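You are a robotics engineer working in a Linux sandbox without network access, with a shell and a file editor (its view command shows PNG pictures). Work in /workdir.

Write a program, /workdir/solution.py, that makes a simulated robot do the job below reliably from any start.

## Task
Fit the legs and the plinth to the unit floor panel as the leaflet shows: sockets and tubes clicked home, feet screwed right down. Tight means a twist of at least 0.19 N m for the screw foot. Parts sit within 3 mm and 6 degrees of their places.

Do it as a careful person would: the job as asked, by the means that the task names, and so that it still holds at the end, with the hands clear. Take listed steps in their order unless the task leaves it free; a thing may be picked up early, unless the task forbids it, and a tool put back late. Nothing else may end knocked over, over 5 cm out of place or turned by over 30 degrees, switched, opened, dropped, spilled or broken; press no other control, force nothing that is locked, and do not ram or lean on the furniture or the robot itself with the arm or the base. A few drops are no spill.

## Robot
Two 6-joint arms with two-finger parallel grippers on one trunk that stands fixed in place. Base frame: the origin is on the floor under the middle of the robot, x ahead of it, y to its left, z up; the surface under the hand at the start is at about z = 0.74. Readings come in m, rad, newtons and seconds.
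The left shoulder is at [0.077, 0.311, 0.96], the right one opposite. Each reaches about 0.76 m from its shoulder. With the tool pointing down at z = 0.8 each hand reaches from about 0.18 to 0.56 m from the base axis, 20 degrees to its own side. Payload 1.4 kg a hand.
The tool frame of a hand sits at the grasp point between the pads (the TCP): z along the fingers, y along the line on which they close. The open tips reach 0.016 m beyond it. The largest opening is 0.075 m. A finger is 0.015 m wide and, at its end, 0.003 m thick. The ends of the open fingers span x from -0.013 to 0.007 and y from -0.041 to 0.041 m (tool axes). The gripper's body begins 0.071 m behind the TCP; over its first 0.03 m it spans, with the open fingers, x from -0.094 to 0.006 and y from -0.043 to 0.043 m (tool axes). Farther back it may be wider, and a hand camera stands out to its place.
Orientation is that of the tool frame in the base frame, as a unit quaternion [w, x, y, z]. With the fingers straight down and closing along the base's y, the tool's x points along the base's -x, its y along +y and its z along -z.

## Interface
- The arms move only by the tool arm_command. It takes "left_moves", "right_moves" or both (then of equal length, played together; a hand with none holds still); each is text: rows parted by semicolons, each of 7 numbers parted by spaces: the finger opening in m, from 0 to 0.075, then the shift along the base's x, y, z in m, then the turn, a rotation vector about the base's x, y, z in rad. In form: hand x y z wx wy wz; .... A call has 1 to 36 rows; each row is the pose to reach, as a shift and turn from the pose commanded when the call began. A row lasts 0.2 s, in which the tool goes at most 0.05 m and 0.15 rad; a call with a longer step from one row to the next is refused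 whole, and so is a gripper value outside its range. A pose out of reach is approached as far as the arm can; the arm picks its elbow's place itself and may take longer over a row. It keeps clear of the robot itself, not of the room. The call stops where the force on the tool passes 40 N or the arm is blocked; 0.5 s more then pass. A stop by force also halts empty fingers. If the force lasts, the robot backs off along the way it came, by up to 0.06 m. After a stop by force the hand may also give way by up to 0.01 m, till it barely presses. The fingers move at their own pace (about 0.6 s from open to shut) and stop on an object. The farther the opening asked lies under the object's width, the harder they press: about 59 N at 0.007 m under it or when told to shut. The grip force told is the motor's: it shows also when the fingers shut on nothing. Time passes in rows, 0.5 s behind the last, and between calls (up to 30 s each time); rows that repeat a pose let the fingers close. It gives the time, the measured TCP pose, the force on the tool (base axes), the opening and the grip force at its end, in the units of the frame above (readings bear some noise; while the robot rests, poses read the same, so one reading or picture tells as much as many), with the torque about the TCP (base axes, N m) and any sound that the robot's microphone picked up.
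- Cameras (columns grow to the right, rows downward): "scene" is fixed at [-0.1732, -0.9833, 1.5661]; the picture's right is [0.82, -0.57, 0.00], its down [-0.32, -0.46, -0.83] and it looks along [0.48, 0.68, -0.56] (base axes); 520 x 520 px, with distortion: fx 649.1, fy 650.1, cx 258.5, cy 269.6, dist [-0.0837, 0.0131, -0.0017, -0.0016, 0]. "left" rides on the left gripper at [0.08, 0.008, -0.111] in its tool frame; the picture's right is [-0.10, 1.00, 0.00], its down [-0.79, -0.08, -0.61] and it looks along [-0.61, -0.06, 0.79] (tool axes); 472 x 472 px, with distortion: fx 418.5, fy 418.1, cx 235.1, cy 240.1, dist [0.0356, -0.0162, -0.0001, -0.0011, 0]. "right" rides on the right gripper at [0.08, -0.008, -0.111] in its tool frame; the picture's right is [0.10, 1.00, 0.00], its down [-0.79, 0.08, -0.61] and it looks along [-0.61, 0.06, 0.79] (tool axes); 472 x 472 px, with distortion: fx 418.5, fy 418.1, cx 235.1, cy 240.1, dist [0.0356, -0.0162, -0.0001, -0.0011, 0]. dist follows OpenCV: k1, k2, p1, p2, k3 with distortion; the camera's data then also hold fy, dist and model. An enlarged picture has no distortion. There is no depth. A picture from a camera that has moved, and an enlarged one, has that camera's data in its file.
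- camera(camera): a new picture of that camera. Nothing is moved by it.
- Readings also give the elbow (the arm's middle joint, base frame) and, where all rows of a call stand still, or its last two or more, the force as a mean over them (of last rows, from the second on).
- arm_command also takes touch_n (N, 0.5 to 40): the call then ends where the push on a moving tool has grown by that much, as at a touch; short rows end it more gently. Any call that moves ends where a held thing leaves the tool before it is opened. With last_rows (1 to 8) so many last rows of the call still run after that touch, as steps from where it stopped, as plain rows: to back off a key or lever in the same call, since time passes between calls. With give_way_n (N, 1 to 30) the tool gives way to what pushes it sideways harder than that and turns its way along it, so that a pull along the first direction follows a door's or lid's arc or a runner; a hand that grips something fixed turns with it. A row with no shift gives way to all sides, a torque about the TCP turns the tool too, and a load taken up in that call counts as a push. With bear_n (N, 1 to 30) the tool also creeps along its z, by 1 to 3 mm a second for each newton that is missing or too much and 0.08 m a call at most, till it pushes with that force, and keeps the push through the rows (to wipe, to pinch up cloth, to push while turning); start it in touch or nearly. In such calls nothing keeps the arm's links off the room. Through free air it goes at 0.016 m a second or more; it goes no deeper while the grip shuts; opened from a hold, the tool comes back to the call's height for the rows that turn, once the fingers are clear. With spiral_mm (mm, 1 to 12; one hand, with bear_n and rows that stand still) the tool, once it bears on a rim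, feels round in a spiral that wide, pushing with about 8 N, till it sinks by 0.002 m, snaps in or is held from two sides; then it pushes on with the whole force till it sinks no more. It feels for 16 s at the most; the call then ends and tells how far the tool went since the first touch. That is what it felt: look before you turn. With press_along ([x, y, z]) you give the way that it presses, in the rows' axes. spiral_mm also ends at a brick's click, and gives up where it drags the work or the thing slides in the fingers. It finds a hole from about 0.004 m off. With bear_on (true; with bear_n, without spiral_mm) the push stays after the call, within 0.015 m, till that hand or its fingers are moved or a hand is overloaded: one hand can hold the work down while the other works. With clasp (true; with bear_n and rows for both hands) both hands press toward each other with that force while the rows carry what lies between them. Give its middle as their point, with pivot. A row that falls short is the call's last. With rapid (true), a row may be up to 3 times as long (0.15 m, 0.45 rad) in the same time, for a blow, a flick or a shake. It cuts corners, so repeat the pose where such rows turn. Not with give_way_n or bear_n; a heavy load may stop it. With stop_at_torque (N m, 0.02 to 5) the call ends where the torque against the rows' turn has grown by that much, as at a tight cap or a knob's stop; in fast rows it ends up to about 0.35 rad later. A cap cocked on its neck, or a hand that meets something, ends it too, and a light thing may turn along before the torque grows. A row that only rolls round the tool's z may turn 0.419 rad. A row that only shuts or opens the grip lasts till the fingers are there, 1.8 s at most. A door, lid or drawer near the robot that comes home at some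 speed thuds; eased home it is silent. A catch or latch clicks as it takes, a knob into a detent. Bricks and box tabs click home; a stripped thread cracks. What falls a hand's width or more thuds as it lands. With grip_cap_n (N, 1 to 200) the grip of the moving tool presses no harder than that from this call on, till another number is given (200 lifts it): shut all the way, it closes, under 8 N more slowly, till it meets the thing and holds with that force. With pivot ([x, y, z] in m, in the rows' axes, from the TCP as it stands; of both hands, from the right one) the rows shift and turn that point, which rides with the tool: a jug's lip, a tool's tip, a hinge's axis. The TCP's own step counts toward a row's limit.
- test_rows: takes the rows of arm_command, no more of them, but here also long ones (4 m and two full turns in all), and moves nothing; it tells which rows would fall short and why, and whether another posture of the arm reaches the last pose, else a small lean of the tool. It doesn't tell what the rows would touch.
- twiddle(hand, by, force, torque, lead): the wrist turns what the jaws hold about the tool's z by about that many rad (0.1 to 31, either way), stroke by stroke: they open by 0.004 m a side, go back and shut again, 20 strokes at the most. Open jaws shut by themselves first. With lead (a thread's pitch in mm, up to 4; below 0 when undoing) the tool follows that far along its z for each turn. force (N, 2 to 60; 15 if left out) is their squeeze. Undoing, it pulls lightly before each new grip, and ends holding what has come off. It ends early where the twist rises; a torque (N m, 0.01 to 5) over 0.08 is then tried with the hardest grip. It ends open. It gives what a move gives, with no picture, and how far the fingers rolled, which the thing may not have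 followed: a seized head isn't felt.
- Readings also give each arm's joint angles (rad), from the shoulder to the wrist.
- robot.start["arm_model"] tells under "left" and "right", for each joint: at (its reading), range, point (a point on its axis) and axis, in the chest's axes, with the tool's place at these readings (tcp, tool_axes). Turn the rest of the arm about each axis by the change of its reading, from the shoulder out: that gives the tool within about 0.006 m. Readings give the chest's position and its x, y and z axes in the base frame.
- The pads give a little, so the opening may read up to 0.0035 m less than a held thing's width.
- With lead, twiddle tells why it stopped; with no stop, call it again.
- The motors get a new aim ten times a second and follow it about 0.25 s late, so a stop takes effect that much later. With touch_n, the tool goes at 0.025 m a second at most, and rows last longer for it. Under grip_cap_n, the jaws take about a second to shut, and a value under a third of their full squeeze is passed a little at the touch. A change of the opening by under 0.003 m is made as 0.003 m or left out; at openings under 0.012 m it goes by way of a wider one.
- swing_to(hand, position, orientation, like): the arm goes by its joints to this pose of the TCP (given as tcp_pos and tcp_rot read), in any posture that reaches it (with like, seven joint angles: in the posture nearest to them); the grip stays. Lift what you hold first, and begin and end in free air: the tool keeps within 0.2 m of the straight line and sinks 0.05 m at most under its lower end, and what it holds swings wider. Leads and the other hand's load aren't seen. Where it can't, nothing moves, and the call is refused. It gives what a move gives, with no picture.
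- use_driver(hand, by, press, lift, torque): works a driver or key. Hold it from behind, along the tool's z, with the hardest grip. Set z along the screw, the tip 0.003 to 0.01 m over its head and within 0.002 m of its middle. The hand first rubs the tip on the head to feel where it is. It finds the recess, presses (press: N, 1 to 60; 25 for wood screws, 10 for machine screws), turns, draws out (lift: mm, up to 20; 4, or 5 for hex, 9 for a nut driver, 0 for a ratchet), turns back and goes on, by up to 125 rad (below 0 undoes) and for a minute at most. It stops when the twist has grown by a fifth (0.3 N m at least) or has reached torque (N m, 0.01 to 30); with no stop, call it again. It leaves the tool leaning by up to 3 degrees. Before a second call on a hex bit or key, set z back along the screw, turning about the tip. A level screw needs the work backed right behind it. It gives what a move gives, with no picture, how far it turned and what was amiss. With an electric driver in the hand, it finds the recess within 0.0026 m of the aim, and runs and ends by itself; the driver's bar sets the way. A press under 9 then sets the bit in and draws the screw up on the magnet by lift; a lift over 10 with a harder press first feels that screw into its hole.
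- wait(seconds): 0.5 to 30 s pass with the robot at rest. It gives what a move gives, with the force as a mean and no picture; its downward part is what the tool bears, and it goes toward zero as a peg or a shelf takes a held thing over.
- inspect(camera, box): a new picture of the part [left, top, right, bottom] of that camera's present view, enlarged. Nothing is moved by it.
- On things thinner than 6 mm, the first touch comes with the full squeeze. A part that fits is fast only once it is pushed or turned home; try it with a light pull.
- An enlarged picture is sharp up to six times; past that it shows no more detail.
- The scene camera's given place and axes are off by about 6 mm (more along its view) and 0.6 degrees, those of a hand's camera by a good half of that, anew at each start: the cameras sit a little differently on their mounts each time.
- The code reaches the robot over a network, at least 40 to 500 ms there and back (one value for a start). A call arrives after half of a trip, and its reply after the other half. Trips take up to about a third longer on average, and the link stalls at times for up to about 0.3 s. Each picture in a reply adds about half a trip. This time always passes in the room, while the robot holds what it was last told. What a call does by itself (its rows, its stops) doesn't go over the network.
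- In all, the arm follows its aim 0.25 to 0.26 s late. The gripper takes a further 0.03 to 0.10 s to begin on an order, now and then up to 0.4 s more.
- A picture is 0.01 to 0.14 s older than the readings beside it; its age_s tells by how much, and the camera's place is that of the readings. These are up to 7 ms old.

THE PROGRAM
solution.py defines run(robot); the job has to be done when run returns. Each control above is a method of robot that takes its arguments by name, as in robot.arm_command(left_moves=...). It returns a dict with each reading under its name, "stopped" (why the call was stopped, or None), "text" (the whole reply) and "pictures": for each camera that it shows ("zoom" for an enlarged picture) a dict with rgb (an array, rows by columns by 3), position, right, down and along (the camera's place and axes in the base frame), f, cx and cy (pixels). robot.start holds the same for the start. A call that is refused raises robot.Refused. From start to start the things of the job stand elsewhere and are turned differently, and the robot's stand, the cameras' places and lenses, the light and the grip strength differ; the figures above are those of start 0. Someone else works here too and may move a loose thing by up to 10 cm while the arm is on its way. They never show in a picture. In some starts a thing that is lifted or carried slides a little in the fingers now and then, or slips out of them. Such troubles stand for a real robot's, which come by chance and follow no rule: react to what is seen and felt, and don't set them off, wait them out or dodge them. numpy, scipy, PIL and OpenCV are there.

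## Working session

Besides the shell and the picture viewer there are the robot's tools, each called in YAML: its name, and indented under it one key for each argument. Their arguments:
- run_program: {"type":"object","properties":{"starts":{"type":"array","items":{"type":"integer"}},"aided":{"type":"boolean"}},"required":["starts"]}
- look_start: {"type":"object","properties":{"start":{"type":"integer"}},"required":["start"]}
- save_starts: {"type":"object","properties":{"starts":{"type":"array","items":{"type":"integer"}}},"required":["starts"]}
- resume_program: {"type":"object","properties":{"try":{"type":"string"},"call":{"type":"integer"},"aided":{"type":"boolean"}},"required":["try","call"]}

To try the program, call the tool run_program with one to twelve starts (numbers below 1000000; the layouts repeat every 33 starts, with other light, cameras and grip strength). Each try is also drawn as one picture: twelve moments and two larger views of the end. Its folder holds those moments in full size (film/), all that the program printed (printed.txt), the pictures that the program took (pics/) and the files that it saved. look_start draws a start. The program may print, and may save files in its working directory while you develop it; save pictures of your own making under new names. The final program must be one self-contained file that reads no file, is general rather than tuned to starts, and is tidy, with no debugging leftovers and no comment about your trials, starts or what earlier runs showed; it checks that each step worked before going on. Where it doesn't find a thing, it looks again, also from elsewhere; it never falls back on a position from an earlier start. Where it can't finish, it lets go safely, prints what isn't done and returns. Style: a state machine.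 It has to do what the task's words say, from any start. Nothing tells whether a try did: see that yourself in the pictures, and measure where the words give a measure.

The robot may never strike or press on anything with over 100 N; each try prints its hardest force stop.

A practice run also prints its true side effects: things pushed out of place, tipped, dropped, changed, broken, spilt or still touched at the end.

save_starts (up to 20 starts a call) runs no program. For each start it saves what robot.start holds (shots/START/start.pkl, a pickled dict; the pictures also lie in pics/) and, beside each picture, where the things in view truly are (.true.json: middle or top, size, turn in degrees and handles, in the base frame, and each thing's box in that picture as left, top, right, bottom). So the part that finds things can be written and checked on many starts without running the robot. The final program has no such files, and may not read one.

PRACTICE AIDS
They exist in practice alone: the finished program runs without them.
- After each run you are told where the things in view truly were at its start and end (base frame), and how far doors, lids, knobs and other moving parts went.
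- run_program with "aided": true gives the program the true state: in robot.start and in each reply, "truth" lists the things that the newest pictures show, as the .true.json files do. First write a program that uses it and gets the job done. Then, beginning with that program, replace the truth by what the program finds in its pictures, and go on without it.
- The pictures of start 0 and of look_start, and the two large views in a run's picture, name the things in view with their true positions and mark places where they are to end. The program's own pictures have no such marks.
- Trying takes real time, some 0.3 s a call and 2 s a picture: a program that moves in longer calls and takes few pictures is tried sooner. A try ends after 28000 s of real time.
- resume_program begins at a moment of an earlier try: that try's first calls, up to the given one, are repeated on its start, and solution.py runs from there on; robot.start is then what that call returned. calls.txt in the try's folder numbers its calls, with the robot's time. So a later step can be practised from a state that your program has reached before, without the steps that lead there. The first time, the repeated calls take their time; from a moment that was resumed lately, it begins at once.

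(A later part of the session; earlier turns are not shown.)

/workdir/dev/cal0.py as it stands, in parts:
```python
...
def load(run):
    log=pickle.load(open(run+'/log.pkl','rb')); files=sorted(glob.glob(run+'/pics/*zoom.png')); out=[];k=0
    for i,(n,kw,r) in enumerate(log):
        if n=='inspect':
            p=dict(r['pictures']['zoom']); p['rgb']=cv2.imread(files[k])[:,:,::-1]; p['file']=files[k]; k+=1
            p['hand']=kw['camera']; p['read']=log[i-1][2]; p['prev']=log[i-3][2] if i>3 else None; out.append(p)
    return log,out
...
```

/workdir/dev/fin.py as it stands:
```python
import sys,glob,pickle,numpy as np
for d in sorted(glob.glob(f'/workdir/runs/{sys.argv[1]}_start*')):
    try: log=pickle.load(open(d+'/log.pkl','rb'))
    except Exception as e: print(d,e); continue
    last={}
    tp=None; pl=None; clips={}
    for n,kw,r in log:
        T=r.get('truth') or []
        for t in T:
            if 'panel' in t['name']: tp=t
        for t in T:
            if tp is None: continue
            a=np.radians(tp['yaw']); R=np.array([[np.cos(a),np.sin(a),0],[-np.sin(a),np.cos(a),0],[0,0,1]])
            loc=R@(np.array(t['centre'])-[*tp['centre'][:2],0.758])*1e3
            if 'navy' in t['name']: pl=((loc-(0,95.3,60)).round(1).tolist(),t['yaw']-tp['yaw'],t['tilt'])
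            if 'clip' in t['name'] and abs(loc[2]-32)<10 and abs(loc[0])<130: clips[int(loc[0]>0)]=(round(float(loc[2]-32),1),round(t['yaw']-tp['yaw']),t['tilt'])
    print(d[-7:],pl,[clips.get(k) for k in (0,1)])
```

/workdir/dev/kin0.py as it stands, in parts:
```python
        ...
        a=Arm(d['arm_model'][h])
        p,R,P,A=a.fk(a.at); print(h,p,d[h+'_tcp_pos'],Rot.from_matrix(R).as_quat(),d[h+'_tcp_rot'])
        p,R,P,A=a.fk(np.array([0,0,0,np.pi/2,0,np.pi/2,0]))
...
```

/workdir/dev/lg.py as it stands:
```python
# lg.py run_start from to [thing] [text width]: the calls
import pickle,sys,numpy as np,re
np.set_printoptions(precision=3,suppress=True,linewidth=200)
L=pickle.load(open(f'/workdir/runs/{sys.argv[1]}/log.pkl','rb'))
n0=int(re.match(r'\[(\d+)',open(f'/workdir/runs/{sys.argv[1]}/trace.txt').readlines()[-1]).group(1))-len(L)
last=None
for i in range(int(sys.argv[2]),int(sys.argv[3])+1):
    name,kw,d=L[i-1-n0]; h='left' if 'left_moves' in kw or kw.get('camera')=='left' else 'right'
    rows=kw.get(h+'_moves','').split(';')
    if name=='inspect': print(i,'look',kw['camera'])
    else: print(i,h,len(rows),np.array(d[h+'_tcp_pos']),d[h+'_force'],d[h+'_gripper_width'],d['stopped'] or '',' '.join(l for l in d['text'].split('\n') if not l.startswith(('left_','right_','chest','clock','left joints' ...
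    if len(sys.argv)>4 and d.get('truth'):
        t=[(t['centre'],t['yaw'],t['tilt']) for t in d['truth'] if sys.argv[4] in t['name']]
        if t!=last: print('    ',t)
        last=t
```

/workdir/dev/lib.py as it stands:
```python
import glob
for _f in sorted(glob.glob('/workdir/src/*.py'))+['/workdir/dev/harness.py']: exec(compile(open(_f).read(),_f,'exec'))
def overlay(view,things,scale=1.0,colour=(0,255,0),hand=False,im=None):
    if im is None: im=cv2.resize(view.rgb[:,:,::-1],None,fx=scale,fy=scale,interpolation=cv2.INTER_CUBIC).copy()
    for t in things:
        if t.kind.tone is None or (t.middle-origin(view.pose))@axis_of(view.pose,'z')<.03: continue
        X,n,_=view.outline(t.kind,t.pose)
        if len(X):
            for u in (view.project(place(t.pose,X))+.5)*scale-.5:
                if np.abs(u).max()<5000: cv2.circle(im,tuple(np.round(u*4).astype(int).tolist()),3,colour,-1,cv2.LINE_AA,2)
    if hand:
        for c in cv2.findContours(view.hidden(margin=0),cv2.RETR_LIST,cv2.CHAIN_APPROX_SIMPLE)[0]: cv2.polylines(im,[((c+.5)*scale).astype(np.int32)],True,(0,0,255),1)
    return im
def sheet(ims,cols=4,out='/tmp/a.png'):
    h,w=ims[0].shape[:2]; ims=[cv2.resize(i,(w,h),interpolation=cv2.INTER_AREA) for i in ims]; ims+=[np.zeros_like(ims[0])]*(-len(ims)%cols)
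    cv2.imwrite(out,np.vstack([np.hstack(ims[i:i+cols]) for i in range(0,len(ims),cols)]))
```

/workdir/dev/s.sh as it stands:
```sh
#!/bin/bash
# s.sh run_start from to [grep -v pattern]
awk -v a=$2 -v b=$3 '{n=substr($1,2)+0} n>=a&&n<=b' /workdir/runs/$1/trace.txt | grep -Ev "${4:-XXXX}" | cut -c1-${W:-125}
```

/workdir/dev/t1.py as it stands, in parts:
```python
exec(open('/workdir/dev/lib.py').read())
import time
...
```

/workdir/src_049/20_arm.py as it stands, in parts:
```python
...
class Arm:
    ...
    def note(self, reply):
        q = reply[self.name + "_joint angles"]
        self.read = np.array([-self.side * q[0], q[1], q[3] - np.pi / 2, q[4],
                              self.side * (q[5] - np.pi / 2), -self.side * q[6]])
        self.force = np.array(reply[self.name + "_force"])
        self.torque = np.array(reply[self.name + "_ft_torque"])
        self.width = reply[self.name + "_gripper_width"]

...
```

run_program:
  starts: [33,34,35,38,39,40,42,43,44,46,47,57]
  aided: true

```text
start 33: the program ran to its end; ended at 2197 s after 1138 calls; force stops 0; side effects: none; picture: runs/049_start33/film.png
truly, at the start (base frame, m): unit floor panel middle [0.501, -0.015, 0.749], turned -88.0 degrees; plinth clip middle [0.542, 0.445, 0.748], turned -51.0 degrees; plinth clip middle [0.399, -0.47, 0.748], turned 49.0 degrees; short navy plinth middle [0.702, -0.009, 0.805], turned -85.0 degrees; leg socket middle [0.483, 0.308, 0.768], turned -93.0 degrees; leg tube middle [0.37, 0.21, 0.756], turned 180.0 degrees; screw foot middle [0.657, 0.243, 0.76], turned 87.0 degrees; leg socket middle [0.472, -0.235, 0.768], turned -90.0 degrees; leg tube middle [0.346, -0.135, 0.756], turned -103.0 degrees; screw foot middle [0.539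, -0.442, 0.76], turned -22.0 degrees; leg socket middle [0.479, 0.22, 0.768], turned -93.0 degrees; leg tube middle [0.369, 0.306, 0.756], turned -60.0 degrees; screw foot middle [0.35, 0.388, 0.76], turned -84.0 degrees; leg socket middle [0.472, -0.323, 0.768], turned -90.0 degrees; leg tube middle [0.352, -0.299, 0.756], turned -131.0 degrees; screw foot middle [0.651, -0.26, 0.76], turned -146.0 degrees
truly, at the end (base frame, m): unit floor panel middle [0.51, -0.01, 0.749], turned -88.0 degrees; plinth clip middle [0.566, 0.097, 0.791], turned -88.0 degrees; plinth clip middle [0.573, -0.113, 0.79], turned -88.0 degrees; short navy plinth middle [0.605, -0.007, 0.818], turned -88.0 degrees; leg socket middle [0.554, 0.097, 0.764], turned -117.0 degrees; leg tube middle [0.56, -0.113, 0.813], turned 23.0 degrees; screw foot middle [0.438, -0.117, 0.867], turned 49.0 degrees; leg socket middle [0.56, -0.113, 0.764], turned -85.0 degrees; leg tube middle [0.432, 0.093, 0.813], turned -144.0 degrees; screw foot middle [0.56, -0.113, 0.867], turned 5.0 degrees; leg socket middle [0.432, 0.093, 0.764], turned -112.0 degrees; leg tube middle [0.438, -0.117, 0.813], turned -154.0 degrees; screw foot middle [0.554, 0.097, 0.867], turned -127.0 degrees; leg socket middle [0.438, -0.117, 0.764], turned -64.0 degrees; leg tube middle [0.554, 0.097, 0.813], turned -135.0 degrees; leg parts holder middle [0.516, -0.279, 0.751], turned -90.0 degrees
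take: the clip is not where it was
legs and plinth are fitted

start 34: the program ran to its end; ended at 2022 s after 1029 calls; force stops 0; side effects: none; picture: runs/049_start34/film.png
truly, at the start (base frame, m): unit floor panel middle [0.5, -0.102, 0.749], turned -92.0 degrees; plinth clip middle [0.323, 0.295, 0.748], turned -148.0 degrees; plinth clip middle [0.468, -0.519, 0.748], turned -114.0 degrees; short navy plinth middle [0.678, -0.009, 0.805], turned -81.0 degrees; leg socket middle [0.495, 0.205, 0.768], turned -96.0 degrees; leg tube middle [0.358, 0.157, 0.756], turned 26.0 degrees; screw foot middle [0.583, 0.196, 0.766], turned -96.0 degrees; leg socket middle [0.553, -0.324, 0.768], turned -94.0 degrees; leg tube middle [0.384, -0.298, 0.79], turned -116.0 degrees; screw foot middle [0.307, -0.277, 0.76], turned -160.0 degrees; leg socket middle [0.486, 0.117, 0.768], turned -96.0 degrees; leg tube middle [0.449, 0.32, 0.756], turned -166.0 degrees; screw foot middle [0.573, 0.325, 0.76], turned -117.0 degrees; leg socket middle [0.546, -0.412, 0.768], turned -94.0 degrees; leg tube middle [0.428, -0.403, 0.756], turned 95.0 degrees; screw foot middle [0.626, -0.515, 0.76], turned -125.0 degrees
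truly, at the end (base frame, m): unit floor panel middle [0.492, -0.103, 0.749], turned -101.0 degrees; plinth clip middle [0.531, -0.217, 0.79], turned -100.0 degrees; plinth clip middle [0.57, -0.011, 0.79], turned -100.0 degrees; short navy plinth middle [0.586, -0.12, 0.818], turned -101.0 degrees; leg socket middle [0.558, -0.008, 0.764], turned -121.0 degrees; leg tube middle [0.519, -0.215, 0.813], turned -97.0 degrees; screw foot middle [0.438, 0.015, 0.867], turned -126.0 degrees; leg socket middle [0.519, -0.215, 0.764], turned -95.0 degrees; leg tube middle [0.558, -0.008, 0.813], turned -93.0 degrees; screw foot middle [0.519, -0.215, 0.867], turned -160.0 degrees; leg socket middle [0.438, 0.015, 0.764], turned -121.0 degrees; leg tube middle [0.438, 0.015, 0.813], turned 146.0 degrees; screw foot middle [0.558, -0.008, 0.867], turned -159.0 degrees; leg socket middle [0.399, -0.192, 0.764], turned -80.0 degrees; leg tube middle [0.399, -0.192, 0.813], turned -7.0 degrees; screw foot middle [0.399, -0.192, 0.867], turned -85.0 degrees
take: the tube is not where it was
legs and plinth are fitted

start 35: the program ran to its end; ended at 3143 s after 1553 calls; force stops 0; side effects: none; picture: runs/049_start35/film.png
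truly, at the start (base frame, m): unit floor panel middle [0.495, 0.05, 0.749], turned -90.0 degrees; plinth clip middle [0.351, 0.493, 0.748], turned -27.0 degrees; plinth clip middle [0.492, -0.366, 0.748], turned -157.0 degrees; short navy plinth middle [0.692, 0.115, 0.805], turned -89.0 degrees; leg socket middle [0.475, 0.351, 0.768], turned -87.0 degrees; leg tube middle [0.357, 0.264, 0.756], turned 76.0 degrees; screw foot middle [0.708, 0.34, 0.76], turned 44.0 degrees; leg socket middle [0.481, -0.171, 0.768], turned -90.0 degrees; leg tube middle [0.379, -0.176, 0.756], turned 178.0 degrees; screw foot middle [0.306, 0.072, 0.76], turned -133.0 degrees; leg socket middle [0.48, 0.264, 0.768], turned -87.0 degrees; leg tube middle [0.386, 0.366, 0.79], turned -65.0 degrees; screw foot middle [0.46, 0.47, 0.76], turned -161.0 degrees; leg socket middle [0.481, -0.259, 0.768], turned -90.0 degrees; leg tube middle [0.386, -0.257, 0.756], turned -17.0 degrees; screw foot middle [0.654, -0.192, 0.76], turned -68.0 degrees
truly, at the end (base frame, m): unit floor panel middle [0.49, 0.045, 0.749], turned -97.0 degrees; plinth clip middle [0.562, 0.142, 0.79], turned -96.0 degrees; plinth clip middle [0.535, -0.066, 0.79], turned -98.0 degrees; short navy plinth middle [0.584, 0.034, 0.818], turned -98.0 degrees; leg socket middle [0.549, 0.144, 0.764], turned -122.0 degrees; leg tube middle [0.524, -0.065, 0.813], turned -53.0 degrees; screw foot middle [0.403, -0.05, 0.867], turned 10.0 degrees; leg socket middle [0.524, -0.065, 0.764], turned -91.0 degrees; leg tube middle [0.428, 0.158, 0.813], turned -154.0 degrees; screw foot middle [0.524, -0.065, 0.867], turned -172.0 degrees; leg socket middle [0.428, 0.158, 0.764], turned -101.0 degrees; leg tube middle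 [0.549, 0.144, 0.813], turned 146.0 degrees; screw foot middle [0.549, 0.144, 0.867], turned 160.0 degrees; leg socket middle [0.403, -0.05, 0.764], turned -63.0 degrees; leg tube middle [0.403, -0.05, 0.813], turned -62.0 degrees; screw foot middle [0.428, 0.158, 0.867], turned -32.0 degrees
check_plinth: the plinth is not at its seat with its pins in the eyes
check_clips: no place to look from
turn_clip: something is in the right hand's way
legs and plinth are fitted

start 38: the program ran to its end; ended at 1492 s after 834 calls; force stops 0; side effects: none; picture: runs/049_start38/film.png
truly, at the start (base frame, m): unit floor panel middle [0.403, -0.154, 0.749], turned -90.0 degrees; plinth clip middle [0.248, 0.172, 0.748], turned -165.0 degrees; plinth clip middle [0.343, -0.542, 0.748], turned 44.0 degrees; short navy plinth middle [0.584, -0.165, 0.805], turned -86.0 degrees; leg socket middle [0.411, 0.224, 0.758], turned -121.0 degrees; leg tube middle [0.27, 0.068, 0.756], turned -68.0 degrees; screw foot middle [0.581, 0.039, 0.76], turned -72.0 degrees; leg socket middle [0.374, -0.365, 0.768], turned -90.0 degrees; leg tube middle [0.241, -0.264, 0.756], turned -98.0 degrees; screw foot middle [0.57, -0.506, 0.76], turned -25.0 degrees; leg socket middle [0.384, 0.06, 0.768], turned -90.0 degrees; leg tube middle [0.311, 0.137, 0.756], turned -86.0 degrees; screw foot middle [0.472, 0.061, 0.766], turned -90.0 degrees; leg socket middle [0.373, -0.453, 0.768], turned -90.0 degrees; leg tube middle [0.252, -0.425, 0.79], turned -104.0 degrees; screw foot middle [0.583, -0.401, 0.76], turned -103.0 degrees
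truly, at the end (base frame, m): unit floor panel middle [0.404, -0.154, 0.749], turned -90.0 degrees; plinth clip middle [0.248, 0.172, 0.748], turned -165.0 degrees; plinth clip middle [0.464, -0.05, 0.79], turned -91.0 degrees; short navy plinth middle [0.584, -0.165, 0.805], turned -86.0 degrees; leg socket middle [0.33, -0.048, 0.764], turned -176.0 degrees; leg tube middle [0.328, -0.258, 0.813], turned -179.0 degrees; screw foot middle [0.581, 0.039, 0.76], turned -72.0 degrees; leg socket middle [0.452, -0.049, 0.764], turned -46.0 degrees; leg tube middle [0.45, -0.259, 0.813], turned -179.0 degrees; screw foot middle [0.57, -0.506, 0.76], turned -25.0 degrees; leg socket middle [0.328, -0.258, 0.764], turned -125.0 degrees; leg tube middle [0.33, -0.048, 0.813], turned 21.0 degrees; screw foot middle [0.472, 0.061, 0.766], turned -90.0 degrees; leg socket middle [0.45, -0.259, 0.764], turned -57.0 degrees; leg tube middle [0.452, -0.049, 0.813], turned 20.0 degrees; screw foot middle [0.583, -0.401, 0.76], turned -103.0 degrees
take: something is in the right hand's way
take: something is in the right hand's way
take: something is in the right hand's way
survey: no free way for the left arm
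take: something is in the right hand's way
survey: no free way for the right arm
take: something is in the right hand's way
take: something is in the right hand's way
take: something is in the right hand's way
not done: clip 2, foot 1, foot 2, foot 3, foot 4, plinth 1

start 39: the program ran to its end; ended at 3665 s after 1761 calls; force stops 0; side effects: none; picture: runs/049_start39/film.png
truly, at the start (base frame, m): unit floor panel middle [0.456, 0.017, 0.749], turned -90.0 degrees; plinth clip middle [0.281, 0.194, 0.748], turned 163.0 degrees; plinth clip middle [0.33, -0.443, 0.748], turned 165.0 degrees; short navy plinth middle [0.663, 0.012, 0.805], turned -97.0 degrees; leg socket middle [0.424, 0.307, 0.768], turned -89.0 degrees; leg tube middle [0.331, 0.233, 0.756], turned 89.0 degrees; screw foot middle [0.295, 0.408, 0.76], turned 85.0 degrees; leg socket middle [0.422, -0.199, 0.768], turned -88.0 degrees; leg tube middle [0.306, -0.144, 0.79], turned -96.0 degrees; screw foot middle [0.651, -0.219, 0.76], turned -12.0 degrees; leg socket middle [0.425, 0.219, 0.768], turned -89.0 degrees; leg tube middle [0.404, 0.424, 0.756], turned 153.0 degrees; screw foot middle [0.663, 0.298, 0.76], turned -39.0 degrees; leg socket middle [0.425, -0.287, 0.768], turned -88.0 degrees; leg tube middle [0.318, -0.274, 0.756], turned 115.0 degrees; screw foot middle [0.468, -0.372, 0.76], turned 5.0 degrees
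truly, at the end (base frame, m): unit floor panel middle [0.438, 0.01, 0.749], turned -99.0 degrees; plinth clip middle [0.514, 0.104, 0.79], turned -101.0 degrees; plinth clip middle [0.48, -0.104, 0.79], turned -103.0 degrees; short navy plinth middle [0.532, -0.007, 0.818], turned -100.0 degrees; leg socket middle [0.501, 0.106, 0.764], turned -119.0 degrees; leg tube middle [0.348, -0.083, 0.813], turned 128.0 degrees; screw foot middle [0.501, 0.106, 0.867], turned 19.0 degrees; leg socket middle [0.469, -0.101, 0.764], turned -92.0 degrees; leg tube middle [0.501, 0.106, 0.813], turned -69.0 degrees; screw foot middle [0.38, 0.125, 0.867], turned 25.0 degrees; leg socket middle [0.38, 0.125, 0.764], turned -118.0 degrees; leg tube middle [0.38, 0.125, 0.813], turned -124.0 degrees; screw foot middle [0.348, -0.083, 0.867], turned -93.0 degrees; leg socket middle [0.348, -0.083, 0.764], turned -62.0 degrees; leg tube middle [0.469, -0.101, 0.813], turned -166.0 degrees; screw foot middle [0.469, -0.101, 0.867], turned 31.0 degrees
take: the tube is not where it was
check_plinth: the plinth is not at its seat
turn_clip: something is in the left hand's way
turn_clip: something is in the left hand's way
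turn_clip: something is in the right hand's way
legs and plinth are fitted

start 40: the program ran to its end; ended at 2952 s after 1443 calls; force stops 0; side effects: none; picture: runs/049_start40/film.png
truly, at the start (base frame, m): unit floor panel middle [0.445, 0.0, 0.749], turned -90.0 degrees; plinth clip middle [0.445, -0.442, 0.748], turned 84.0 degrees; short navy plinth middle [0.641, -0.009, 0.805], turned -95.0 degrees; leg socket middle [0.374, 0.348, 0.759], turned 160.0 degrees; leg tube middle [0.269, 0.145, 0.756], turned 69.0 degrees; leg socket middle [0.436, -0.203, 0.768], turned -92.0 degrees; leg tube middle [0.276, -0.186, 0.756], turned -89.0 degrees; screw foot middle [0.624, -0.225, 0.76], turned 21.0 degrees; leg socket middle [0.375, 0.206, 0.768], turned -89.0 degrees; leg tube middle [0.289, 0.328, 0.756], turned 87.0 degrees; screw foot middle [0.646, 0.251, 0.76], turned 104.0 degrees; leg socket middle [0.433, -0.291, 0.768], turned -92.0 degrees; leg tube middle [0.328, -0.287, 0.756], turned -94.0 degrees; screw foot middle [0.358, -0.48, 0.76], turned -18.0 degrees; leg parts holder middle [0.418, 0.251, 0.751], turned -89.0 degrees; leg parts holder middle [0.478, -0.248, 0.751], turned -92.0 degrees
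truly, at the end (base frame, m): unit floor panel middle [0.45, -0.008, 0.749], turned -87.0 degrees; plinth clip middle [0.516, -0.109, 0.79], turned -84.0 degrees; short navy plinth middle [0.545, -0.001, 0.818], turned -86.0 degrees; leg socket middle [0.381, -0.117, 0.764], turned 26.0 degrees; leg tube middle [0.503, -0.11, 0.813], turned 132.0 degrees; screw foot middle [0.491, 0.099, 0.867], turned 5.0 degrees; leg tube middle [0.381, -0.117, 0.813], turned 53.0 degrees; screw foot middle [0.369, 0.092, 0.867], turned 71.0 degrees; leg socket middle [0.491, 0.099, 0.764], turned -93.0 degrees; leg tube middle [0.369, 0.092, 0.813], turned 152.0 degrees; screw foot middle [0.381, -0.117, 0.867], turned 60.0 degrees; leg socket middle [0.503, -0.11, 0.764], turned -65.0 degrees; leg tube middle [0.491, 0.099, 0.813], turned -128.0 degrees; screw foot middle [0.503, -0.11, 0.867], turned 45.0 degrees; leg parts holder middle [0.418, 0.251, 0.751], turned -89.0 degrees; leg parts holder middle [0.478, -0.249, 0.751], turned -92.0 degrees
take: the tube is not where it was
take: something is in the right hand's way
take: something is in the right hand's way
take: something is in the right hand's way
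take: something is in the right hand's way
take: something is in the right hand's way
take: something is in the right hand's way
legs and plinth are fitted

start 42: the program ran to its end; ended at 2361 s after 1246 calls; force stops 0; side effects: none; picture: runs/049_start42/film.png
truly, at the start (base frame, m): unit floor panel middle [0.458, -0.145, 0.749], turned -89.0 degrees; plinth clip middle [0.304, 0.252, 0.748], turned -4.0 degrees; plinth clip middle [0.543, -0.571, 0.748], turned 62.0 degrees; short navy plinth middle [0.635, -0.132, 0.805], turned -99.0 degrees; leg socket middle [0.422, 0.163, 0.768], turned -94.0 degrees; leg tube middle [0.279, -0.028, 0.756], turned 109.0 degrees; screw foot middle [0.396, 0.289, 0.76], turned 140.0 degrees; leg socket middle [0.384, -0.357, 0.76], turned 72.0 degrees; leg tube middle [0.321, -0.447, 0.756], turned -41.0 degrees; screw foot middle [0.634, -0.491, 0.76], turned 19.0 degrees; leg socket middle [0.416, 0.075, 0.768], turned -94.0 degrees; leg tube middle [0.308, 0.118, 0.79], turned -113.0 degrees; screw foot middle [0.523, 0.254, 0.76], turned -104.0 degrees; leg socket middle [0.446, -0.451, 0.768], turned -84.0 degrees; leg tube middle [0.288, -0.576, 0.756], turned 22.0 degrees; screw foot middle [0.631, -0.385, 0.76], turned -121.0 degrees
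truly, at the end (base frame, m): unit floor panel middle [0.461, -0.142, 0.749], turned -92.0 degrees; plinth clip middle [0.523, -0.039, 0.79], turned -90.0 degrees; plinth clip middle [0.518, -0.248, 0.79], turned -90.0 degrees; short navy plinth middle [0.556, -0.144, 0.818], turned -91.0 degrees; leg socket middle [0.389, -0.035, 0.764], turned -121.0 degrees; leg tube middle [0.389, -0.035, 0.813], turned -144.0 degrees; screw foot middle [0.389, -0.035, 0.867], turned 92.0 degrees; leg socket middle [0.505, -0.248, 0.764], turned 91.0 degrees; leg tube middle [0.383, -0.245, 0.813], turned 123.0 degrees; screw foot middle [0.505, -0.248, 0.867], turned 40.0 degrees; leg socket middle [0.383, -0.245, 0.764], turned -141.0 degrees; leg tube middle [0.511, -0.039, 0.813], turned -146.0 degrees; screw foot middle [0.383, -0.245, 0.867], turned -121.0 degrees; leg tube middle [0.505, -0.248, 0.813], turned -170.0 degrees; screw foot middle [0.511, -0.039, 0.867], turned -84.0 degrees; leg parts holder middle [0.485, -0.403, 0.751], turned -84.0 degrees
insert: the socket did not go home
insert: the socket did not go home
take: a part slipped out of the right hand
take: a part slipped out of the right hand
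take_plinth: the plinth is not where it was
take_plinth: the plinth is not where it was
legs and plinth are fitted

start 43: the program ran to its end; ended at 2392 s after 1112 calls; force stops 0; side effects: none; picture: runs/049_start43/film.png
truly, at the start (base frame, m): unit floor panel middle [0.414, -0.04, 0.749], turned -92.0 degrees; plinth clip middle [0.348, 0.363, 0.748], turned 85.0 degrees; plinth clip middle [0.394, -0.509, 0.748], turned -60.0 degrees; short navy plinth middle [0.654, -0.02, 0.805], turned -106.0 degrees; leg socket middle [0.463, 0.319, 0.759], turned 52.0 degrees; leg tube middle [0.307, 0.171, 0.756], turned 2.0 degrees; screw foot middle [0.689, 0.218, 0.76], turned -139.0 degrees; leg socket middle [0.405, -0.303, 0.768], turned -82.0 degrees; leg tube middle [0.276, -0.241, 0.756], turned -167.0 degrees; screw foot middle [0.567, -0.478, 0.76], turned 93.0 degrees; leg socket middle [0.431, 0.171, 0.768], turned -90.0 degrees; leg tube middle [0.342, 0.267, 0.756], turned -116.0 degrees; screw foot middle [0.519, 0.171, 0.766], turned -90.0 degrees; leg socket middle [0.417, -0.391, 0.768], turned -82.0 degrees; leg tube middle [0.265, -0.351, 0.756], turned 130.0 degrees; screw foot middle [0.673, -0.228, 0.76], turned -155.0 degrees
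truly, at the end (base frame, m): unit floor panel middle [0.41, -0.034, 0.749], turned -94.0 degrees; plinth clip middle [0.46, -0.143, 0.79], turned -96.0 degrees; short navy plinth middle [0.505, -0.042, 0.818], turned -95.0 degrees; leg socket middle [0.327, -0.133, 0.764], turned -85.0 degrees; leg tube middle [0.343, 0.077, 0.813], turned 19.0 degrees; screw foot middle [0.327, -0.133, 0.867], turned -173.0 degrees; leg socket middle [0.449, -0.142, 0.764], turned -68.0 degrees; screw foot middle [0.449, -0.142, 0.867], turned 132.0 degrees; leg socket middle [0.465, 0.067, 0.764], turned -106.0 degrees; leg tube middle [0.449, -0.142, 0.813], turned 118.0 degrees; screw foot middle [0.465, 0.067, 0.867], turned -126.0 degrees; leg tube middle [0.327, -0.133, 0.813], turned -167.0 degrees; leg parts holder middle [0.459, -0.345, 0.751], turned -83.0 degrees; leg parts holder middle [0.475, 0.215, 0.751], turned -90.0 degrees
set_down: a part slipped out of the right hand
legs and plinth are fitted

start 44: the program ran to its end; ended at 2617 s after 1099 calls; force stops 1, the hardest at 40 N; side effects: none; picture: runs/049_start44/film.png
truly, at the start (base frame, m): unit floor panel middle [0.407, -0.161, 0.749], turned -91.0 degrees; plinth clip middle [0.331, 0.275, 0.748], turned -173.0 degrees; plinth clip middle [0.261, -0.587, 0.748], turned 156.0 degrees; short navy plinth middle [0.646, -0.17, 0.805], turned -90.0 degrees; leg socket middle [0.457, 0.29, 0.758], turned -60.0 degrees; leg tube middle [0.291, 0.067, 0.79], turned -104.0 degrees; screw foot middle [0.361, 0.151, 0.76], turned -46.0 degrees; leg socket middle [0.431, -0.371, 0.768], turned -90.0 degrees; leg tube middle [0.352, -0.397, 0.79], turned -96.0 degrees;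 screw foot middle [0.588, -0.357, 0.76], turned 19.0 degrees; leg socket middle [0.431, 0.071, 0.768], turned -90.0 degrees; leg tube middle [0.297, 0.169, 0.756], turned 140.0 degrees; screw foot middle [0.623, 0.068, 0.76], turned 124.0 degrees; leg socket middle [0.352, -0.589, 0.758], turned 156.0 degrees; leg tube middle [0.289, -0.418, 0.756], turned -66.0 degrees; screw foot middle [0.663, -0.513, 0.76], turned -165.0 degrees
truly, at the end (base frame, m): unit floor panel middle [0.342, -0.093, 0.749], turned -157.0 degrees; plinth clip middle [0.276, -0.18, 0.79], turned -111.0 degrees; plinth clip middle [0.469, -0.095, 0.79], turned -85.0 degrees; short navy plinth middle [0.643, -0.17, 0.805], turned -86.0 degrees; leg socket middle [0.411, 0.017, 0.764], turned 176.0 degrees; leg tube middle [0.263, -0.176, 0.813], turned 133.0 degrees; screw foot middle [0.457, -0.096, 0.867], turned -177.0 degrees; leg socket middle [0.457, -0.096, 0.764], turned -117.0 degrees; leg tube middle [0.457, -0.096, 0.813], turned -114.0 degrees; screw foot middle [0.217, -0.064, 0.867], turned -24.0 degrees; leg socket middle [0.217, -0.064, 0.764], turned 173.0 degrees; leg tube middle [0.217, -0.064, 0.813], turned -135.0 degrees; screw foot middle [0.263, -0.176, 0.867], turned 47.0 degrees; leg socket middle [0.263, -0.176, 0.764], turned 133.0 degrees; leg tube middle [0.411, 0.017, 0.813], turned 78.0 degrees; screw foot middle [0.411, 0.017, 0.867], turned -171.0 degrees
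take: the foot is not where it was
take: something is in the right hand's way
check_clips: the legs are not where they were
recover: the panel is not in sight
recover: the panel is not in sight
recover: the panel is not in sight
recover: the panel is not in sight
recover: the panel is not in sight
recover: the panel is not in sight
recover: no free way for the left arm
recover: the panel is not in sight
not done: plinth 1

start 46: the program ran to its end; ended at 1930 s after 947 calls; force stops 0; side effects: none; picture: runs/049_start46/film.png
truly, at the start (base frame, m): unit floor panel middle [0.445, -0.1, 0.749], turned -90.0 degrees; plinth clip middle [0.284, 0.194, 0.748], turned 1.0 degrees; plinth clip middle [0.425, -0.516, 0.748], turned -103.0 degrees; short navy plinth middle [0.648, -0.098, 0.805], turned -80.0 degrees; leg socket middle [0.416, 0.301, 0.758], turned -31.0 degrees; leg tube middle [0.353, 0.098, 0.756], turned -42.0 degrees; leg socket middle [0.414, -0.304, 0.768], turned -93.0 degrees; leg tube middle [0.285, -0.349, 0.756], turned 38.0 degrees; screw foot middle [0.597, -0.337, 0.76], turned -162.0 degrees; leg socket middle [0.431, 0.121, 0.768], turned -90.0 degrees; leg tube middle [0.342, 0.198, 0.79], turned -113.0 degrees; screw foot middle [0.621, 0.109, 0.76], turned 14.0 degrees; leg socket middle [0.41, -0.392, 0.768], turned -93.0 degrees; leg tube middle [0.302, -0.508, 0.756], turned -133.0 degrees; screw foot middle [0.512, -0.523, 0.76], turned 3.0 degrees; leg parts holder middle [0.456, -0.35, 0.751], turned -93.0 degrees
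truly, at the end (base frame, m): unit floor panel middle [0.44, -0.098, 0.749], turned -94.0 degrees; plinth clip middle [0.49, -0.208, 0.79], turned -97.0 degrees; plinth clip middle [0.506, 0.002, 0.79], turned -97.0 degrees; short navy plinth middle [0.534, -0.107, 0.818], turned -94.0 degrees; leg socket middle [0.495, 0.003, 0.764], turned -68.0 degrees; leg tube middle [0.373, 0.013, 0.813], turned 27.0 degrees; leg socket middle [0.478, -0.206, 0.764], turned -87.0 degrees; leg tube middle [0.357, -0.197, 0.813], turned 111.0 degrees; screw foot middle [0.373, 0.013, 0.867], turned -120.0 degrees; leg socket middle [0.373, 0.013, 0.764], turned -120.0 degrees; leg tube middle [0.495, 0.003, 0.813], turned -132.0 degrees; screw foot middle [0.357, -0.197, 0.867], turned 15.0 degrees; leg socket middle [0.357, -0.197, 0.764], turned -71.0 degrees; leg tube middle [0.478, -0.206, 0.813], turned -176.0 degrees; screw foot middle [0.478, -0.206, 0.867], turned 37.0 degrees; leg parts holder middle [0.456, -0.35, 0.751], turned -93.0 degrees
take: something is in the right hand's way
legs and plinth are fitted

start 47: the program ran to its end; ended at 1679 s after 834 calls; force stops 0; side effects: none; picture: runs/049_start47/film.png
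truly, at the start (base frame, m): unit floor panel middle [0.445, 0.2, 0.749], turned -90.0 degrees; plinth clip middle [0.336, 0.67, 0.748], turned 50.0 degrees; plinth clip middle [0.397, -0.233, 0.748], turned 161.0 degrees; short navy plinth middle [0.645, 0.139, 0.805], turned -96.0 degrees; leg socket middle [0.435, 0.619, 0.758], turned 36.0 degrees; leg tube middle [0.307, 0.402, 0.79], turned -78.0 degrees; screw foot middle [0.576, 0.587, 0.76], turned -72.0 degrees; leg socket middle [0.398, -0.05, 0.768], turned -87.0 degrees; leg tube middle [0.279, 0.049, 0.756], turned 96.0 degrees; screw foot middle [0.559, -0.214, 0.76], turned 145.0 degrees; leg socket middle [0.502, 0.411, 0.768], turned 14.0 degrees; leg tube middle [0.293, 0.466, 0.79], turned -78.0 degrees; screw foot middle [0.623, 0.462, 0.76], turned 100.0 degrees; leg socket middle [0.402, -0.138, 0.768], turned -87.0 degrees; leg tube middle [0.277, -0.054, 0.756], turned 79.0 degrees; screw foot middle [0.662, -0.088, 0.76], turned -125.0 degrees
truly, at the end (base frame, m): unit floor panel middle [0.444, 0.2, 0.749], turned -90.0 degrees; plinth clip middle [0.503, 0.305, 0.79], turned -92.0 degrees; plinth clip middle [0.503, 0.095, 0.79], turned -92.0 degrees; short navy plinth middle [0.538, 0.199, 0.818], turned -90.0 degrees; leg socket middle [0.491, 0.096, 0.764], turned -29.0 degrees; leg tube middle [0.491, 0.096, 0.813], turned -130.0 degrees; screw foot middle [0.491, 0.096, 0.867], turned -142.0 degrees; leg socket middle [0.369, 0.305, 0.764], turned -37.0 degrees; leg tube middle [0.369, 0.305, 0.813], turned -161.0 degrees; screw foot middle [0.369, 0.305, 0.867], turned -171.0 degrees; leg socket middle [0.491, 0.306, 0.764], turned 2.0 degrees; leg tube middle [0.491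, 0.306, 0.813], turned -134.0 degrees; screw foot middle [0.491, 0.306, 0.867], turned 86.0 degrees; leg socket middle [0.369, 0.095, 0.764], turned -58.0 degrees; leg tube middle [0.369, 0.095, 0.813], turned -135.0 degrees; screw foot middle [0.369, 0.095, 0.867], turned -123.0 degrees
legs and plinth are fitted

start 57: the program ran to its end; ended at 2014 s after 1066 calls; force stops 0; side effects: none; picture: runs/049_start57/film.png
truly, at the start (base frame, m): unit floor panel middle [0.395, 0.05, 0.749], turned -90.0 degrees; plinth clip middle [0.332, -0.356, 0.748], turned 90.0 degrees; short navy plinth middle [0.652, 0.123, 0.8], turned -90.0 degrees; leg tube middle [0.22, 0.173, 0.756], turned 143.0 degrees; screw foot middle [0.53, 0.432, 0.76], turned 144.0 degrees; leg socket middle [0.381, -0.171, 0.768], turned -90.0 degrees; leg tube middle [0.252, -0.112, 0.756], turned -75.0 degrees; screw foot middle [0.503, -0.354, 0.76], turned -94.0 degrees; leg socket middle [0.381, 0.271, 0.768], turned -90.0 degrees; leg tube middle [0.275, 0.294, 0.756], turned 150.0 degrees; screw foot middle [0.591, 0.2, 0.76], turned 93.0 degrees; leg socket middle [0.381, -0.259, 0.768], turned -90.0 degrees; leg tube middle [0.252, -0.242, 0.756], turned 152.0 degrees; screw foot middle [0.604, -0.072, 0.76], turned -94.0 degrees; leg parts holder middle [0.425, -0.215, 0.751], turned -90.0 degrees; leg parts holder middle [0.425, 0.315, 0.751], turned -90.0 degrees
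truly, at the end (base frame, m): unit floor panel middle [0.395, 0.05, 0.749], turned -90.0 degrees; plinth clip middle [0.304, 0.537, 0.748], turned 99.0 degrees; plinth clip middle [0.332, -0.356, 0.748], turned 90.0 degrees; short navy plinth middle [0.652, 0.123, 0.8], turned -90.0 degrees; leg socket middle [0.32, 0.155, 0.764], turned -87.0 degrees; leg tube middle [0.218, 0.171, 0.756], turned -128.0 degrees; screw foot middle [0.53, 0.432, 0.76], turned 144.0 degrees; leg socket middle [0.32, -0.055, 0.764], turned -65.0 degrees; leg tube middle [0.32, 0.155, 0.813], turned 32.0 degrees; screw foot middle [0.503, -0.354, 0.76], turned -94.0 degrees; leg socket middle [0.442, 0.155, 0.764], turned -100.0 degrees; leg tube middle [0.442, -0.055, 0.813], turned 146.0 degrees; screw foot middle [0.591, 0.2, 0.76], turned 93.0 degrees; leg socket middle [0.442, -0.055, 0.764], turned -71.0 degrees; leg tube middle [0.442, 0.155, 0.813], turned -110.0 degrees; screw foot middle [0.604, -0.072, 0.76], turned -94.0 degrees
take: something is in the right hand's way
survey: no free way for the left arm
take: something is in the right hand's way
take: something is in the right hand's way
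take: the tube is not where it was
take: something is in the right hand's way
take: something is in the right hand's way
take: something is in the right hand's way
take: something is in the right hand's way
take: something is in the right hand's way
take: something is in the right hand's way
not done: tube 4, clip 1, clip 2, foot 1, foot 2, foot 3, foot 4, plinth 1
```

```bash
cd /workdir; python3 dev/fin.py 049; for s in 38 57 40 46; do grep -m1 -B6 "in the right hand's way" runs/049_start$s/trace.txt | cut -c1-150; done
```

```text
start33 ([0.3, -0.3, -0.0], 0.0, 0) [(1.0, 0, 5), (0.0, 0, 0)]
start34 ([-1.2, 0.2, -0.0], 0.0, 0) [(0.0, 1, 0), (0.0, 1, 0)]
start35 ([-0.5, -0.7, -0.0], -1.0, 0) [(0.0, 1, 0), (0.0, -1, 0)]
start38 ([11.0, 84.7, -13.0], 4.0, 0) [(0.0, -1, 0), None]
start39 ([2.1, 0.2, -0.0], -1.0, 0) [(0.0, -2, 0), (0.0, -4, 0)]
start40 ([-2.0, -0.1, -0.0], 1.0, 1) [(0.0, 6, 0), (0.0, 3, 0)]
start42 ([-1.3, -0.3, -0.0], 1.0, 0) [(0.0, 2, 0), (0.0, 2, 0)]
start43 ([1.4, 0.0, -0.0], -1.0, 0) [(0.0, -1, 0), (0.0, -2, 0)]
start44 ([-247.0, 93.2, -13.0], 71.0, 0) [(0.0, 72, 0), (0.0, 46, 0)]
start46 ([2.4, -0.9, -0.0], 0.0, 0) [(0.0, -3, 0), (0.0, -3, 0)]
start47 ([1.0, -1.3, -0.0], 0.0, 0) [(0.0, -2, 0), (0.0, -2, 0)]
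start57 ([-73.0, 161.7, -18.0], 0.0, 0) [None, None]
[404 729s]   reach [-1.5 -1.7 16.2 -8.   2.1  2. ]
[408 734s]   ! arm_command None | right hand out of reach, approached as far as the arm can: row 2 (row 2: the arm would meet the robot's body; short 
[409 735s]   ! arm_command None | right hand out of reach, approached as far as the arm can: row 1 (row 1: the arm would meet the robot's body; short 
[410 736s]   ! arm_command None | right hand out of reach, approached as far as the arm can: row 1 (row 1: the arm would meet the robot's body; short 
[411 736s]   ! arm_command None | right hand out of reach, approached as far as the arm can: row 1 (row 1: the arm would meet the robot's body; short 
[411 736s]   reach [ -1.6  -2.8   9.7 -13.7   9.    1.8]
[412 738s] SETBACK take something is in the right hand's way 
[338 632s]   reach [ 0.7 -1.7  7.5 -0.4 -0.4 -4.4]
[344 641s]   ! arm_command None | right hand out of reach, approached as far as the arm can: row 2 (row 2: the arm would meet the robot's body; short 
[345 642s]   ! arm_command None | right hand out of reach, approached as far as the arm can: row 1 (row 1: the arm would meet the robot's body; short 
[346 642s]   ! arm_command None | right hand out of reach, approached as far as the arm can: row 1 (row 1: the arm would meet the robot's body; short 
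[347 643s]   ! arm_command None | right hand out of reach, approached as far as the arm can: row 1 (row 1: the arm would meet the robot's body; short 
[347 643s]   reach [-1.   0.2 12.   1.2 -1.5  2.9]
[348 645s] SETBACK take something is in the right hand's way 
[713 1543s]   relocate foot [  6.  -1.   7. -11. -23.   0.] 101 1.0000
[713 1543s] MOVE foot 2 right [ 0.62 -0.25  0.76] 1 tilt 20 final 1.2000
[715 1547s]   relocate foot [ 3. -1.  1.  6. -0. -0.] 102 0.9900
[723 1559s]   reach [  5.    2.6  10.8  30.2 -25.1   4.6]
[729 1568s]   reach [  5.3   3.6  10.3  35.2 -21.9   6.2]
[736 1578s]   reach [  5.2   4.8  10.7  35.3 -23.2   8.5]
[737 1580s] SETBACK take something is in the right hand's way 
[373 679s]   ! arm_command None | right hand out of reach, approached as far as the arm can: row 1 (row 1: the arm would meet the robot's body; short 
[375 681s]   ! arm_command None | right hand out of reach, approached as far as the arm can: row 1 (row 1: the arm would meet the robot's body; short 
[376 682s]   ! arm_command None | right hand out of reach, approached as far as the arm can: row 1 (row 1: the arm would meet the robot's body; short 
[377 683s]   ! arm_command None | right hand out of reach, approached as far as the arm can: row 1 (row 1: the arm would meet the robot's body; short 
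[378 684s]   ! arm_command None | right hand out of reach, approached as far as the arm can: row 1 (row 1: the arm would meet the robot's body; short 
[378 684s]   reach [-3.4 -2.  11.6 -2.7  9.  -4.8]
[379 685s] SETBACK take something is in the right hand's way 
```

```bash
cd /workdir && cat > /tmp/t2.py <<'E'
exec(open('/workdir/dev/lib.py').read())
import glob
seen=set()
for f in sorted(glob.glob('runs/0[34]*/log.pkl')):
    if "robot's body" not in open(f.replace('log.pkl','trace.txt')).read(): continue
    L=pickle.load(open(f,'rb')); last={}
    for i,(name,kw,d) in enumerate(L):
        for h in ('left','right'):
            if h+'_joint angles' in d: last[h]=d
        if "robot's body" in d['text']:
            h='right' if 'right hand out' in d['text'] else 'left'; o='left' if h=='right' else 'right'
            key=(f,h,tuple(np.round(np.array(d[h+'_tcp_pos'])/0.03)))
            if key in seen: continue
            seen.add(key)
            q=d[h+'_tcp_rot']; R=Rotation.from_quat(q[1:]+q[:1]).as_matrix(); p=np.array(d[h+'_tcp_pos'])
            print(f[5:16],i+1,h[0],'tcp',p.round(3),'cam',(p+R@[0.092,0,-0.126]).round(3),'motor',(p+R@[-0.044,0,-0.166]).round(3),'body',(p+R@[-0.094,0,-0.086]).round(3),'elbow',np.round(d[h+'_elbow'],2),'oth',np.round(last[o][o+'_tcp_pos'],2))
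E
python3 /tmp/t2.py | cut -c1-200
```

```text
031_start1/ 678 r tcp [0.105 0.201 0.901] cam [-0.027  0.187  0.984] motor [0.077 0.115 1.047] body [0.153 0.127 0.993] elbow [ 0.07 -0.16  1.19] oth [0.25 0.39 1.03]
031_start11 440 l tcp [0.068 0.144 0.889] cam [-0.071  0.175  0.953] motor [0.032 0.197 1.048] body [0.113 0.176 1.003] elbow [0.1  0.45 1.15] oth [ 0.25 -0.39  1.02]
031_start15 426 l tcp [0.16  0.247 0.925] cam [0.076 0.146 1.007] motor [0.178 0.2   1.089] body [0.225 0.26  1.034] elbow [0.   0.35 1.2 ] oth [ 0.24 -0.38  1.02]
032_start29 298 r tcp [ 0.16  -0.271  0.95 ] cam [ 0.071 -0.283  1.078] motor [ 0.206 -0.266  1.115] body [ 0.254 -0.259  1.035] elbow [-0.04 -0.32  1.19] oth [0.25 0.38 1.03]
032_start29 498 r tcp [ 0.094 -0.194  0.892] cam [-0.05  -0.191  0.953] motor [ 0.042 -0.134  1.044] body [ 0.126 -0.138  1.002] elbow [ 0.06 -0.33  1.22] oth [0.24 0.38 1.02]
032_start29 500 r tcp [ 0.097 -0.198  0.893] cam [-0.046 -0.192  0.955] motor [ 0.048 -0.134  1.044] body [ 0.131 -0.14   1.001] elbow [ 0.06 -0.33  1.22] oth [0.24 0.38 1.02]
035_start3/ 1244 r tcp [ 0.184 -0.223  0.925] cam [ 0.07  -0.139  0.992] motor [ 0.144 -0.208  1.091] body [ 0.211 -0.256  1.045] elbow [-0.03 -0.4   1.17] oth [0.26 0.38 1.02]
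039_start45 191 r tcp [ 0.184 -0.438  0.876] cam [ 0.13 -0.41  1.02] motor [ 0.252 -0.483  1.027] body [ 0.279 -0.496  0.937] elbow [ 0.1  -0.34  1.22] oth [0.53 0.1  0.84]
046_start95 367 r tcp [ 0.07  -0.169  0.904] cam [-0.079 -0.164  0.952] motor [ 0.008 -0.148  1.063] body [ 0.095 -0.152  1.028] elbow [ 0.08 -0.35  1.21] oth [0.25 0.39 1.02]
049_start38 392 r tcp [0.231 0.196 0.778] cam [0.155 0.263 0.896] motor [0.252 0.172 0.947] body [0.294 0.135 0.871] elbow [ 0.16 -0.06  1.07] oth [0.25 0.4  1.02]
049_start38 457 r tcp [0.229 0.193 0.773] cam [0.152 0.26  0.891] motor [0.25  0.171 0.942] body [0.292 0.134 0.866] elbow [ 0.16 -0.06  1.07] oth [0.26 0.4  1.02]
049_start38 560 l tcp [0.154 0.247 0.929] cam [0.102 0.328 1.052] motor [0.218 0.255 1.088] body [0.244 0.208 1.01 ] elbow [-0.01  0.32  1.21] oth [ 0.26 -0.4   1.03]
049_start38 652 r tcp [0.058 0.095 0.895] cam [ 0.036 -0.042  0.966] motor [0.094 0.05  1.057] body [0.104 0.13  1.008] elbow [ 0.07 -0.22  1.22] oth [0.25 0.4  1.02]
049_start44 1067 l tcp [ 0.175 -0.023  0.884] cam [0.06  0.077 0.922] motor [0.121 0.027 1.04 ] body [ 0.189 -0.032  1.011] elbow [0.06 0.28 1.22] oth [ 0.25 -0.39  1.02]
049_start46 353 r tcp [ 0.248 -0.365  0.794] cam [ 0.128 -0.454  0.84 ] motor [ 0.205 -0.413  0.953] body [ 0.275 -0.361  0.918] elbow [ 0.07 -0.31  1.22] oth [0.25 0.39 1.02]
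049_start46 362 r tcp [ 0.249 -0.36   0.796] cam [ 0.131 -0.45   0.844] motor [ 0.209 -0.41   0.955] body [ 0.278 -0.356  0.919] elbow [ 0.07 -0.31  1.22] oth [0.25 0.39 1.02]
049_start57 328 r tcp [0.219 0.18  0.786] cam [0.345 0.093 0.815] motor [0.282 0.128 0.937] body [0.207 0.181 0.913] elbow [ 0.17 -0.09  1.11] oth [0.25 0.4  1.02]
049_start57 391 l tcp [0.158 0.26  0.946] cam [0.083 0.314 1.072] motor [0.217 0.283 1.106] body [0.257 0.251 1.027] elbow [-0.03  0.31  1.2 ] oth [ 0.26 -0.39  1.02]
049_start57 522 r tcp [0.221 0.175 0.802] cam [0.339 0.091 0.86 ] motor [0.261 0.142 0.966] body [0.192 0.192 0.925] elbow [ 0.16 -0.09  1.11] oth [0.25 0.39 1.02]
```

View /workdir/runs/049_start44/film.png

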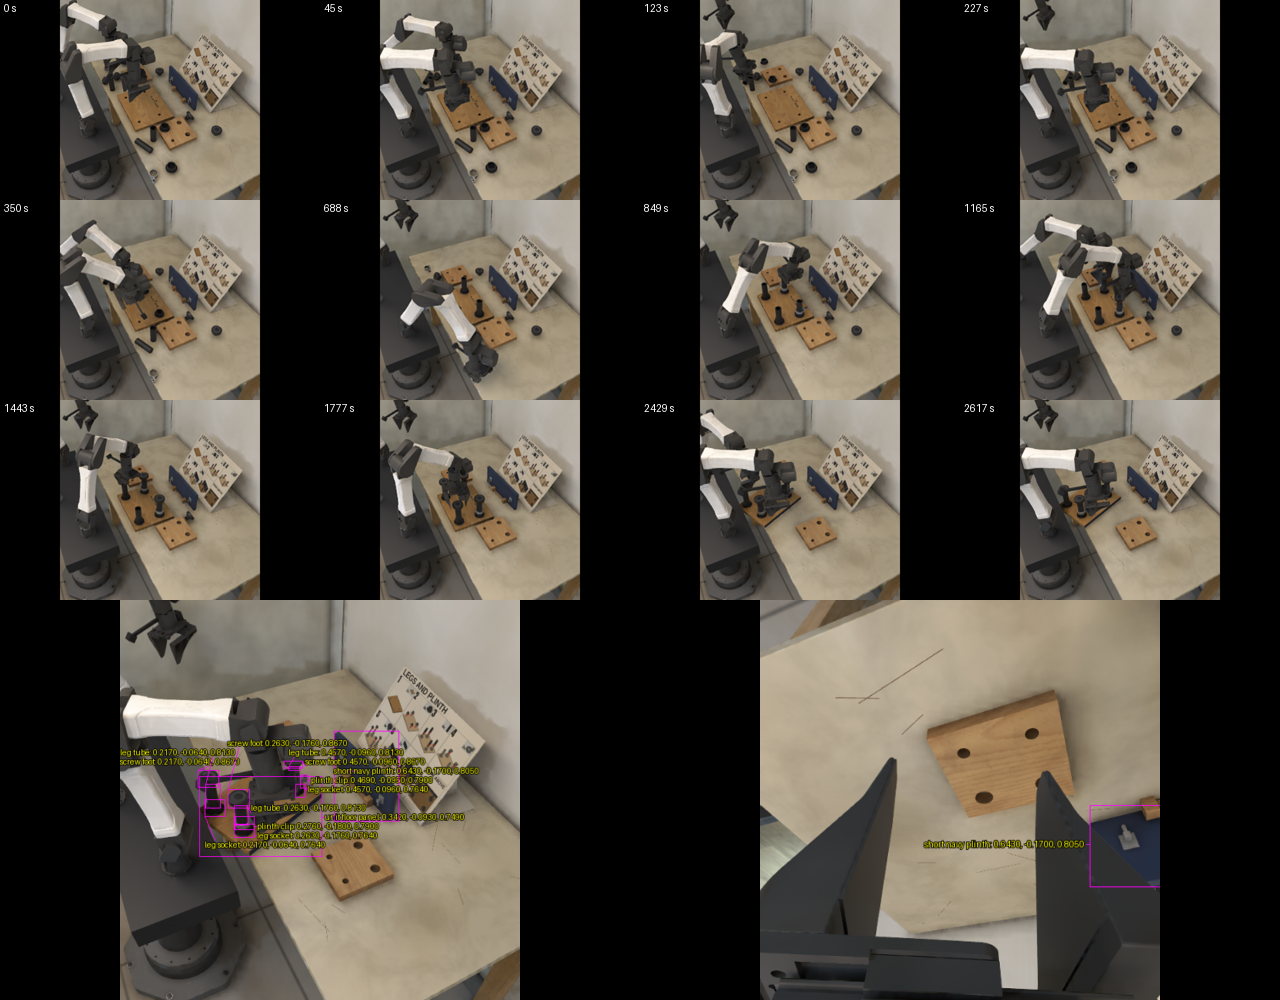

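```bash
cd /workdir && n=$(grep "SETBACK check_clips" runs/049_start44/trace.txt | cut -d' ' -f1 | cut -c2-); W=190 dev/s.sh 049_start44 $((n-25)) $((n+30)) | head -40; python3 dev/lg.py 049_start44 $((n-16)) $n panel 130 | head -50
```

```text
[867 1957s]   reach [  0.2   1.4   0.9   0.9 -10.3   3.1]
[868 1959s]   shut 0.0414 [-1.5  3.1  1.1  7.6 -7.8 16.4] [-2.9 -1.9  3.5]
[876 1981s]   leg 0 [  3.5   3.1  -2.8 -14.8  -7.2   0. ] 184 0.6400
[876 1981s]   clip 0 13.7000 52.0000 -3.0000 23.0000
[877 1981s]   TRUE plinth clip [-10.  -10.3   0. ] yaw 73 tilt 0 panel [0.348, -0.065] -151.0000
[880 1987s]   leg 1 [ 0.9  0.1  0.4 -0.1 -0.4  0. ] 29 0.1000
[884 2000s]   leg 1 [-7.6 -2.3 15.8  3.8  9.3  0. ] 32 0.0900
[888 2014s]   leg 1 [0. 0. 0. 0. 0. 0.] 0 0.0000
[888 2014s] SETBACK check_clips the legs are not where they were 
[894 2033s]   find_panel 2 [-40.9 102.6   0.    0.    0.  383.7] [np.float64(0.09), np.float64(0.58)]
[902 2058s]   find_panel 5 [-1.1 -1.   0.   0.   0.   6.6] [np.float64(0.08), np.float64(0.05)]
[916 2096s]   find_panel 11 [-0.8  7.8  0.   0.   0.  -7.2] [np.float64(0.07), np.float64(0.03)]
[916 2096s] SETBACK recover the panel is not in sight 
872 right 6 [ 0.436 -0.038  0.94 ] [-3.8, -8.7, -1.4] 0.06  stops so far: 1, the hardest at 40 N
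     [([0.348, -0.064, 0.749], -150.0, 0)]
873 right 18 [ 0.254 -0.396  1.023] [4.7, -0.2, 2.9] 0.06  stops so far: 1, the hardest at 40 N
874 left 18 [0.449 0.099 0.889] [-7.4, 8.6, 4.3] 0.075  stops so far: 1, the hardest at 40 N
     [([0.348, -0.065, 0.749], -151.0, 0)]
875 look left
876 look left
877 look left
878 left 15 [ 0.454 -0.164  0.881] [-2.6, 1.7, 1.9] 0.075  stops so far: 1, the hardest at 40 N
     [([0.346, -0.106, 0.749], -159.0, 0)]
879 look left
880 look left
881 left 28 [0.255 0.383 1.026] [1.4, -0.8, 2.5] 0.075  stops so far: 1, the hardest at 40 N
     [([0.347, -0.106, 0.749], -159.0, 0)]
882 right 21 [ 0.444 -0.336  0.87 ] [-1.1, 0.9, 2.6] 0.06  stops so far: 1, the hardest at 40 N
883 look right
884 look right
885 right 20 [ 0.251 -0.394  1.022] [-0.3, 0.7, -2.2] 0.06  stops so far: 1, the hardest at 40 N
886 left 35 [ 0.511 -0.197  0.9  ] [-9.0, 10.3, 4.2] 0.075  stops so far: 1, the hardest at 40 N
887 look left
888 look left
```

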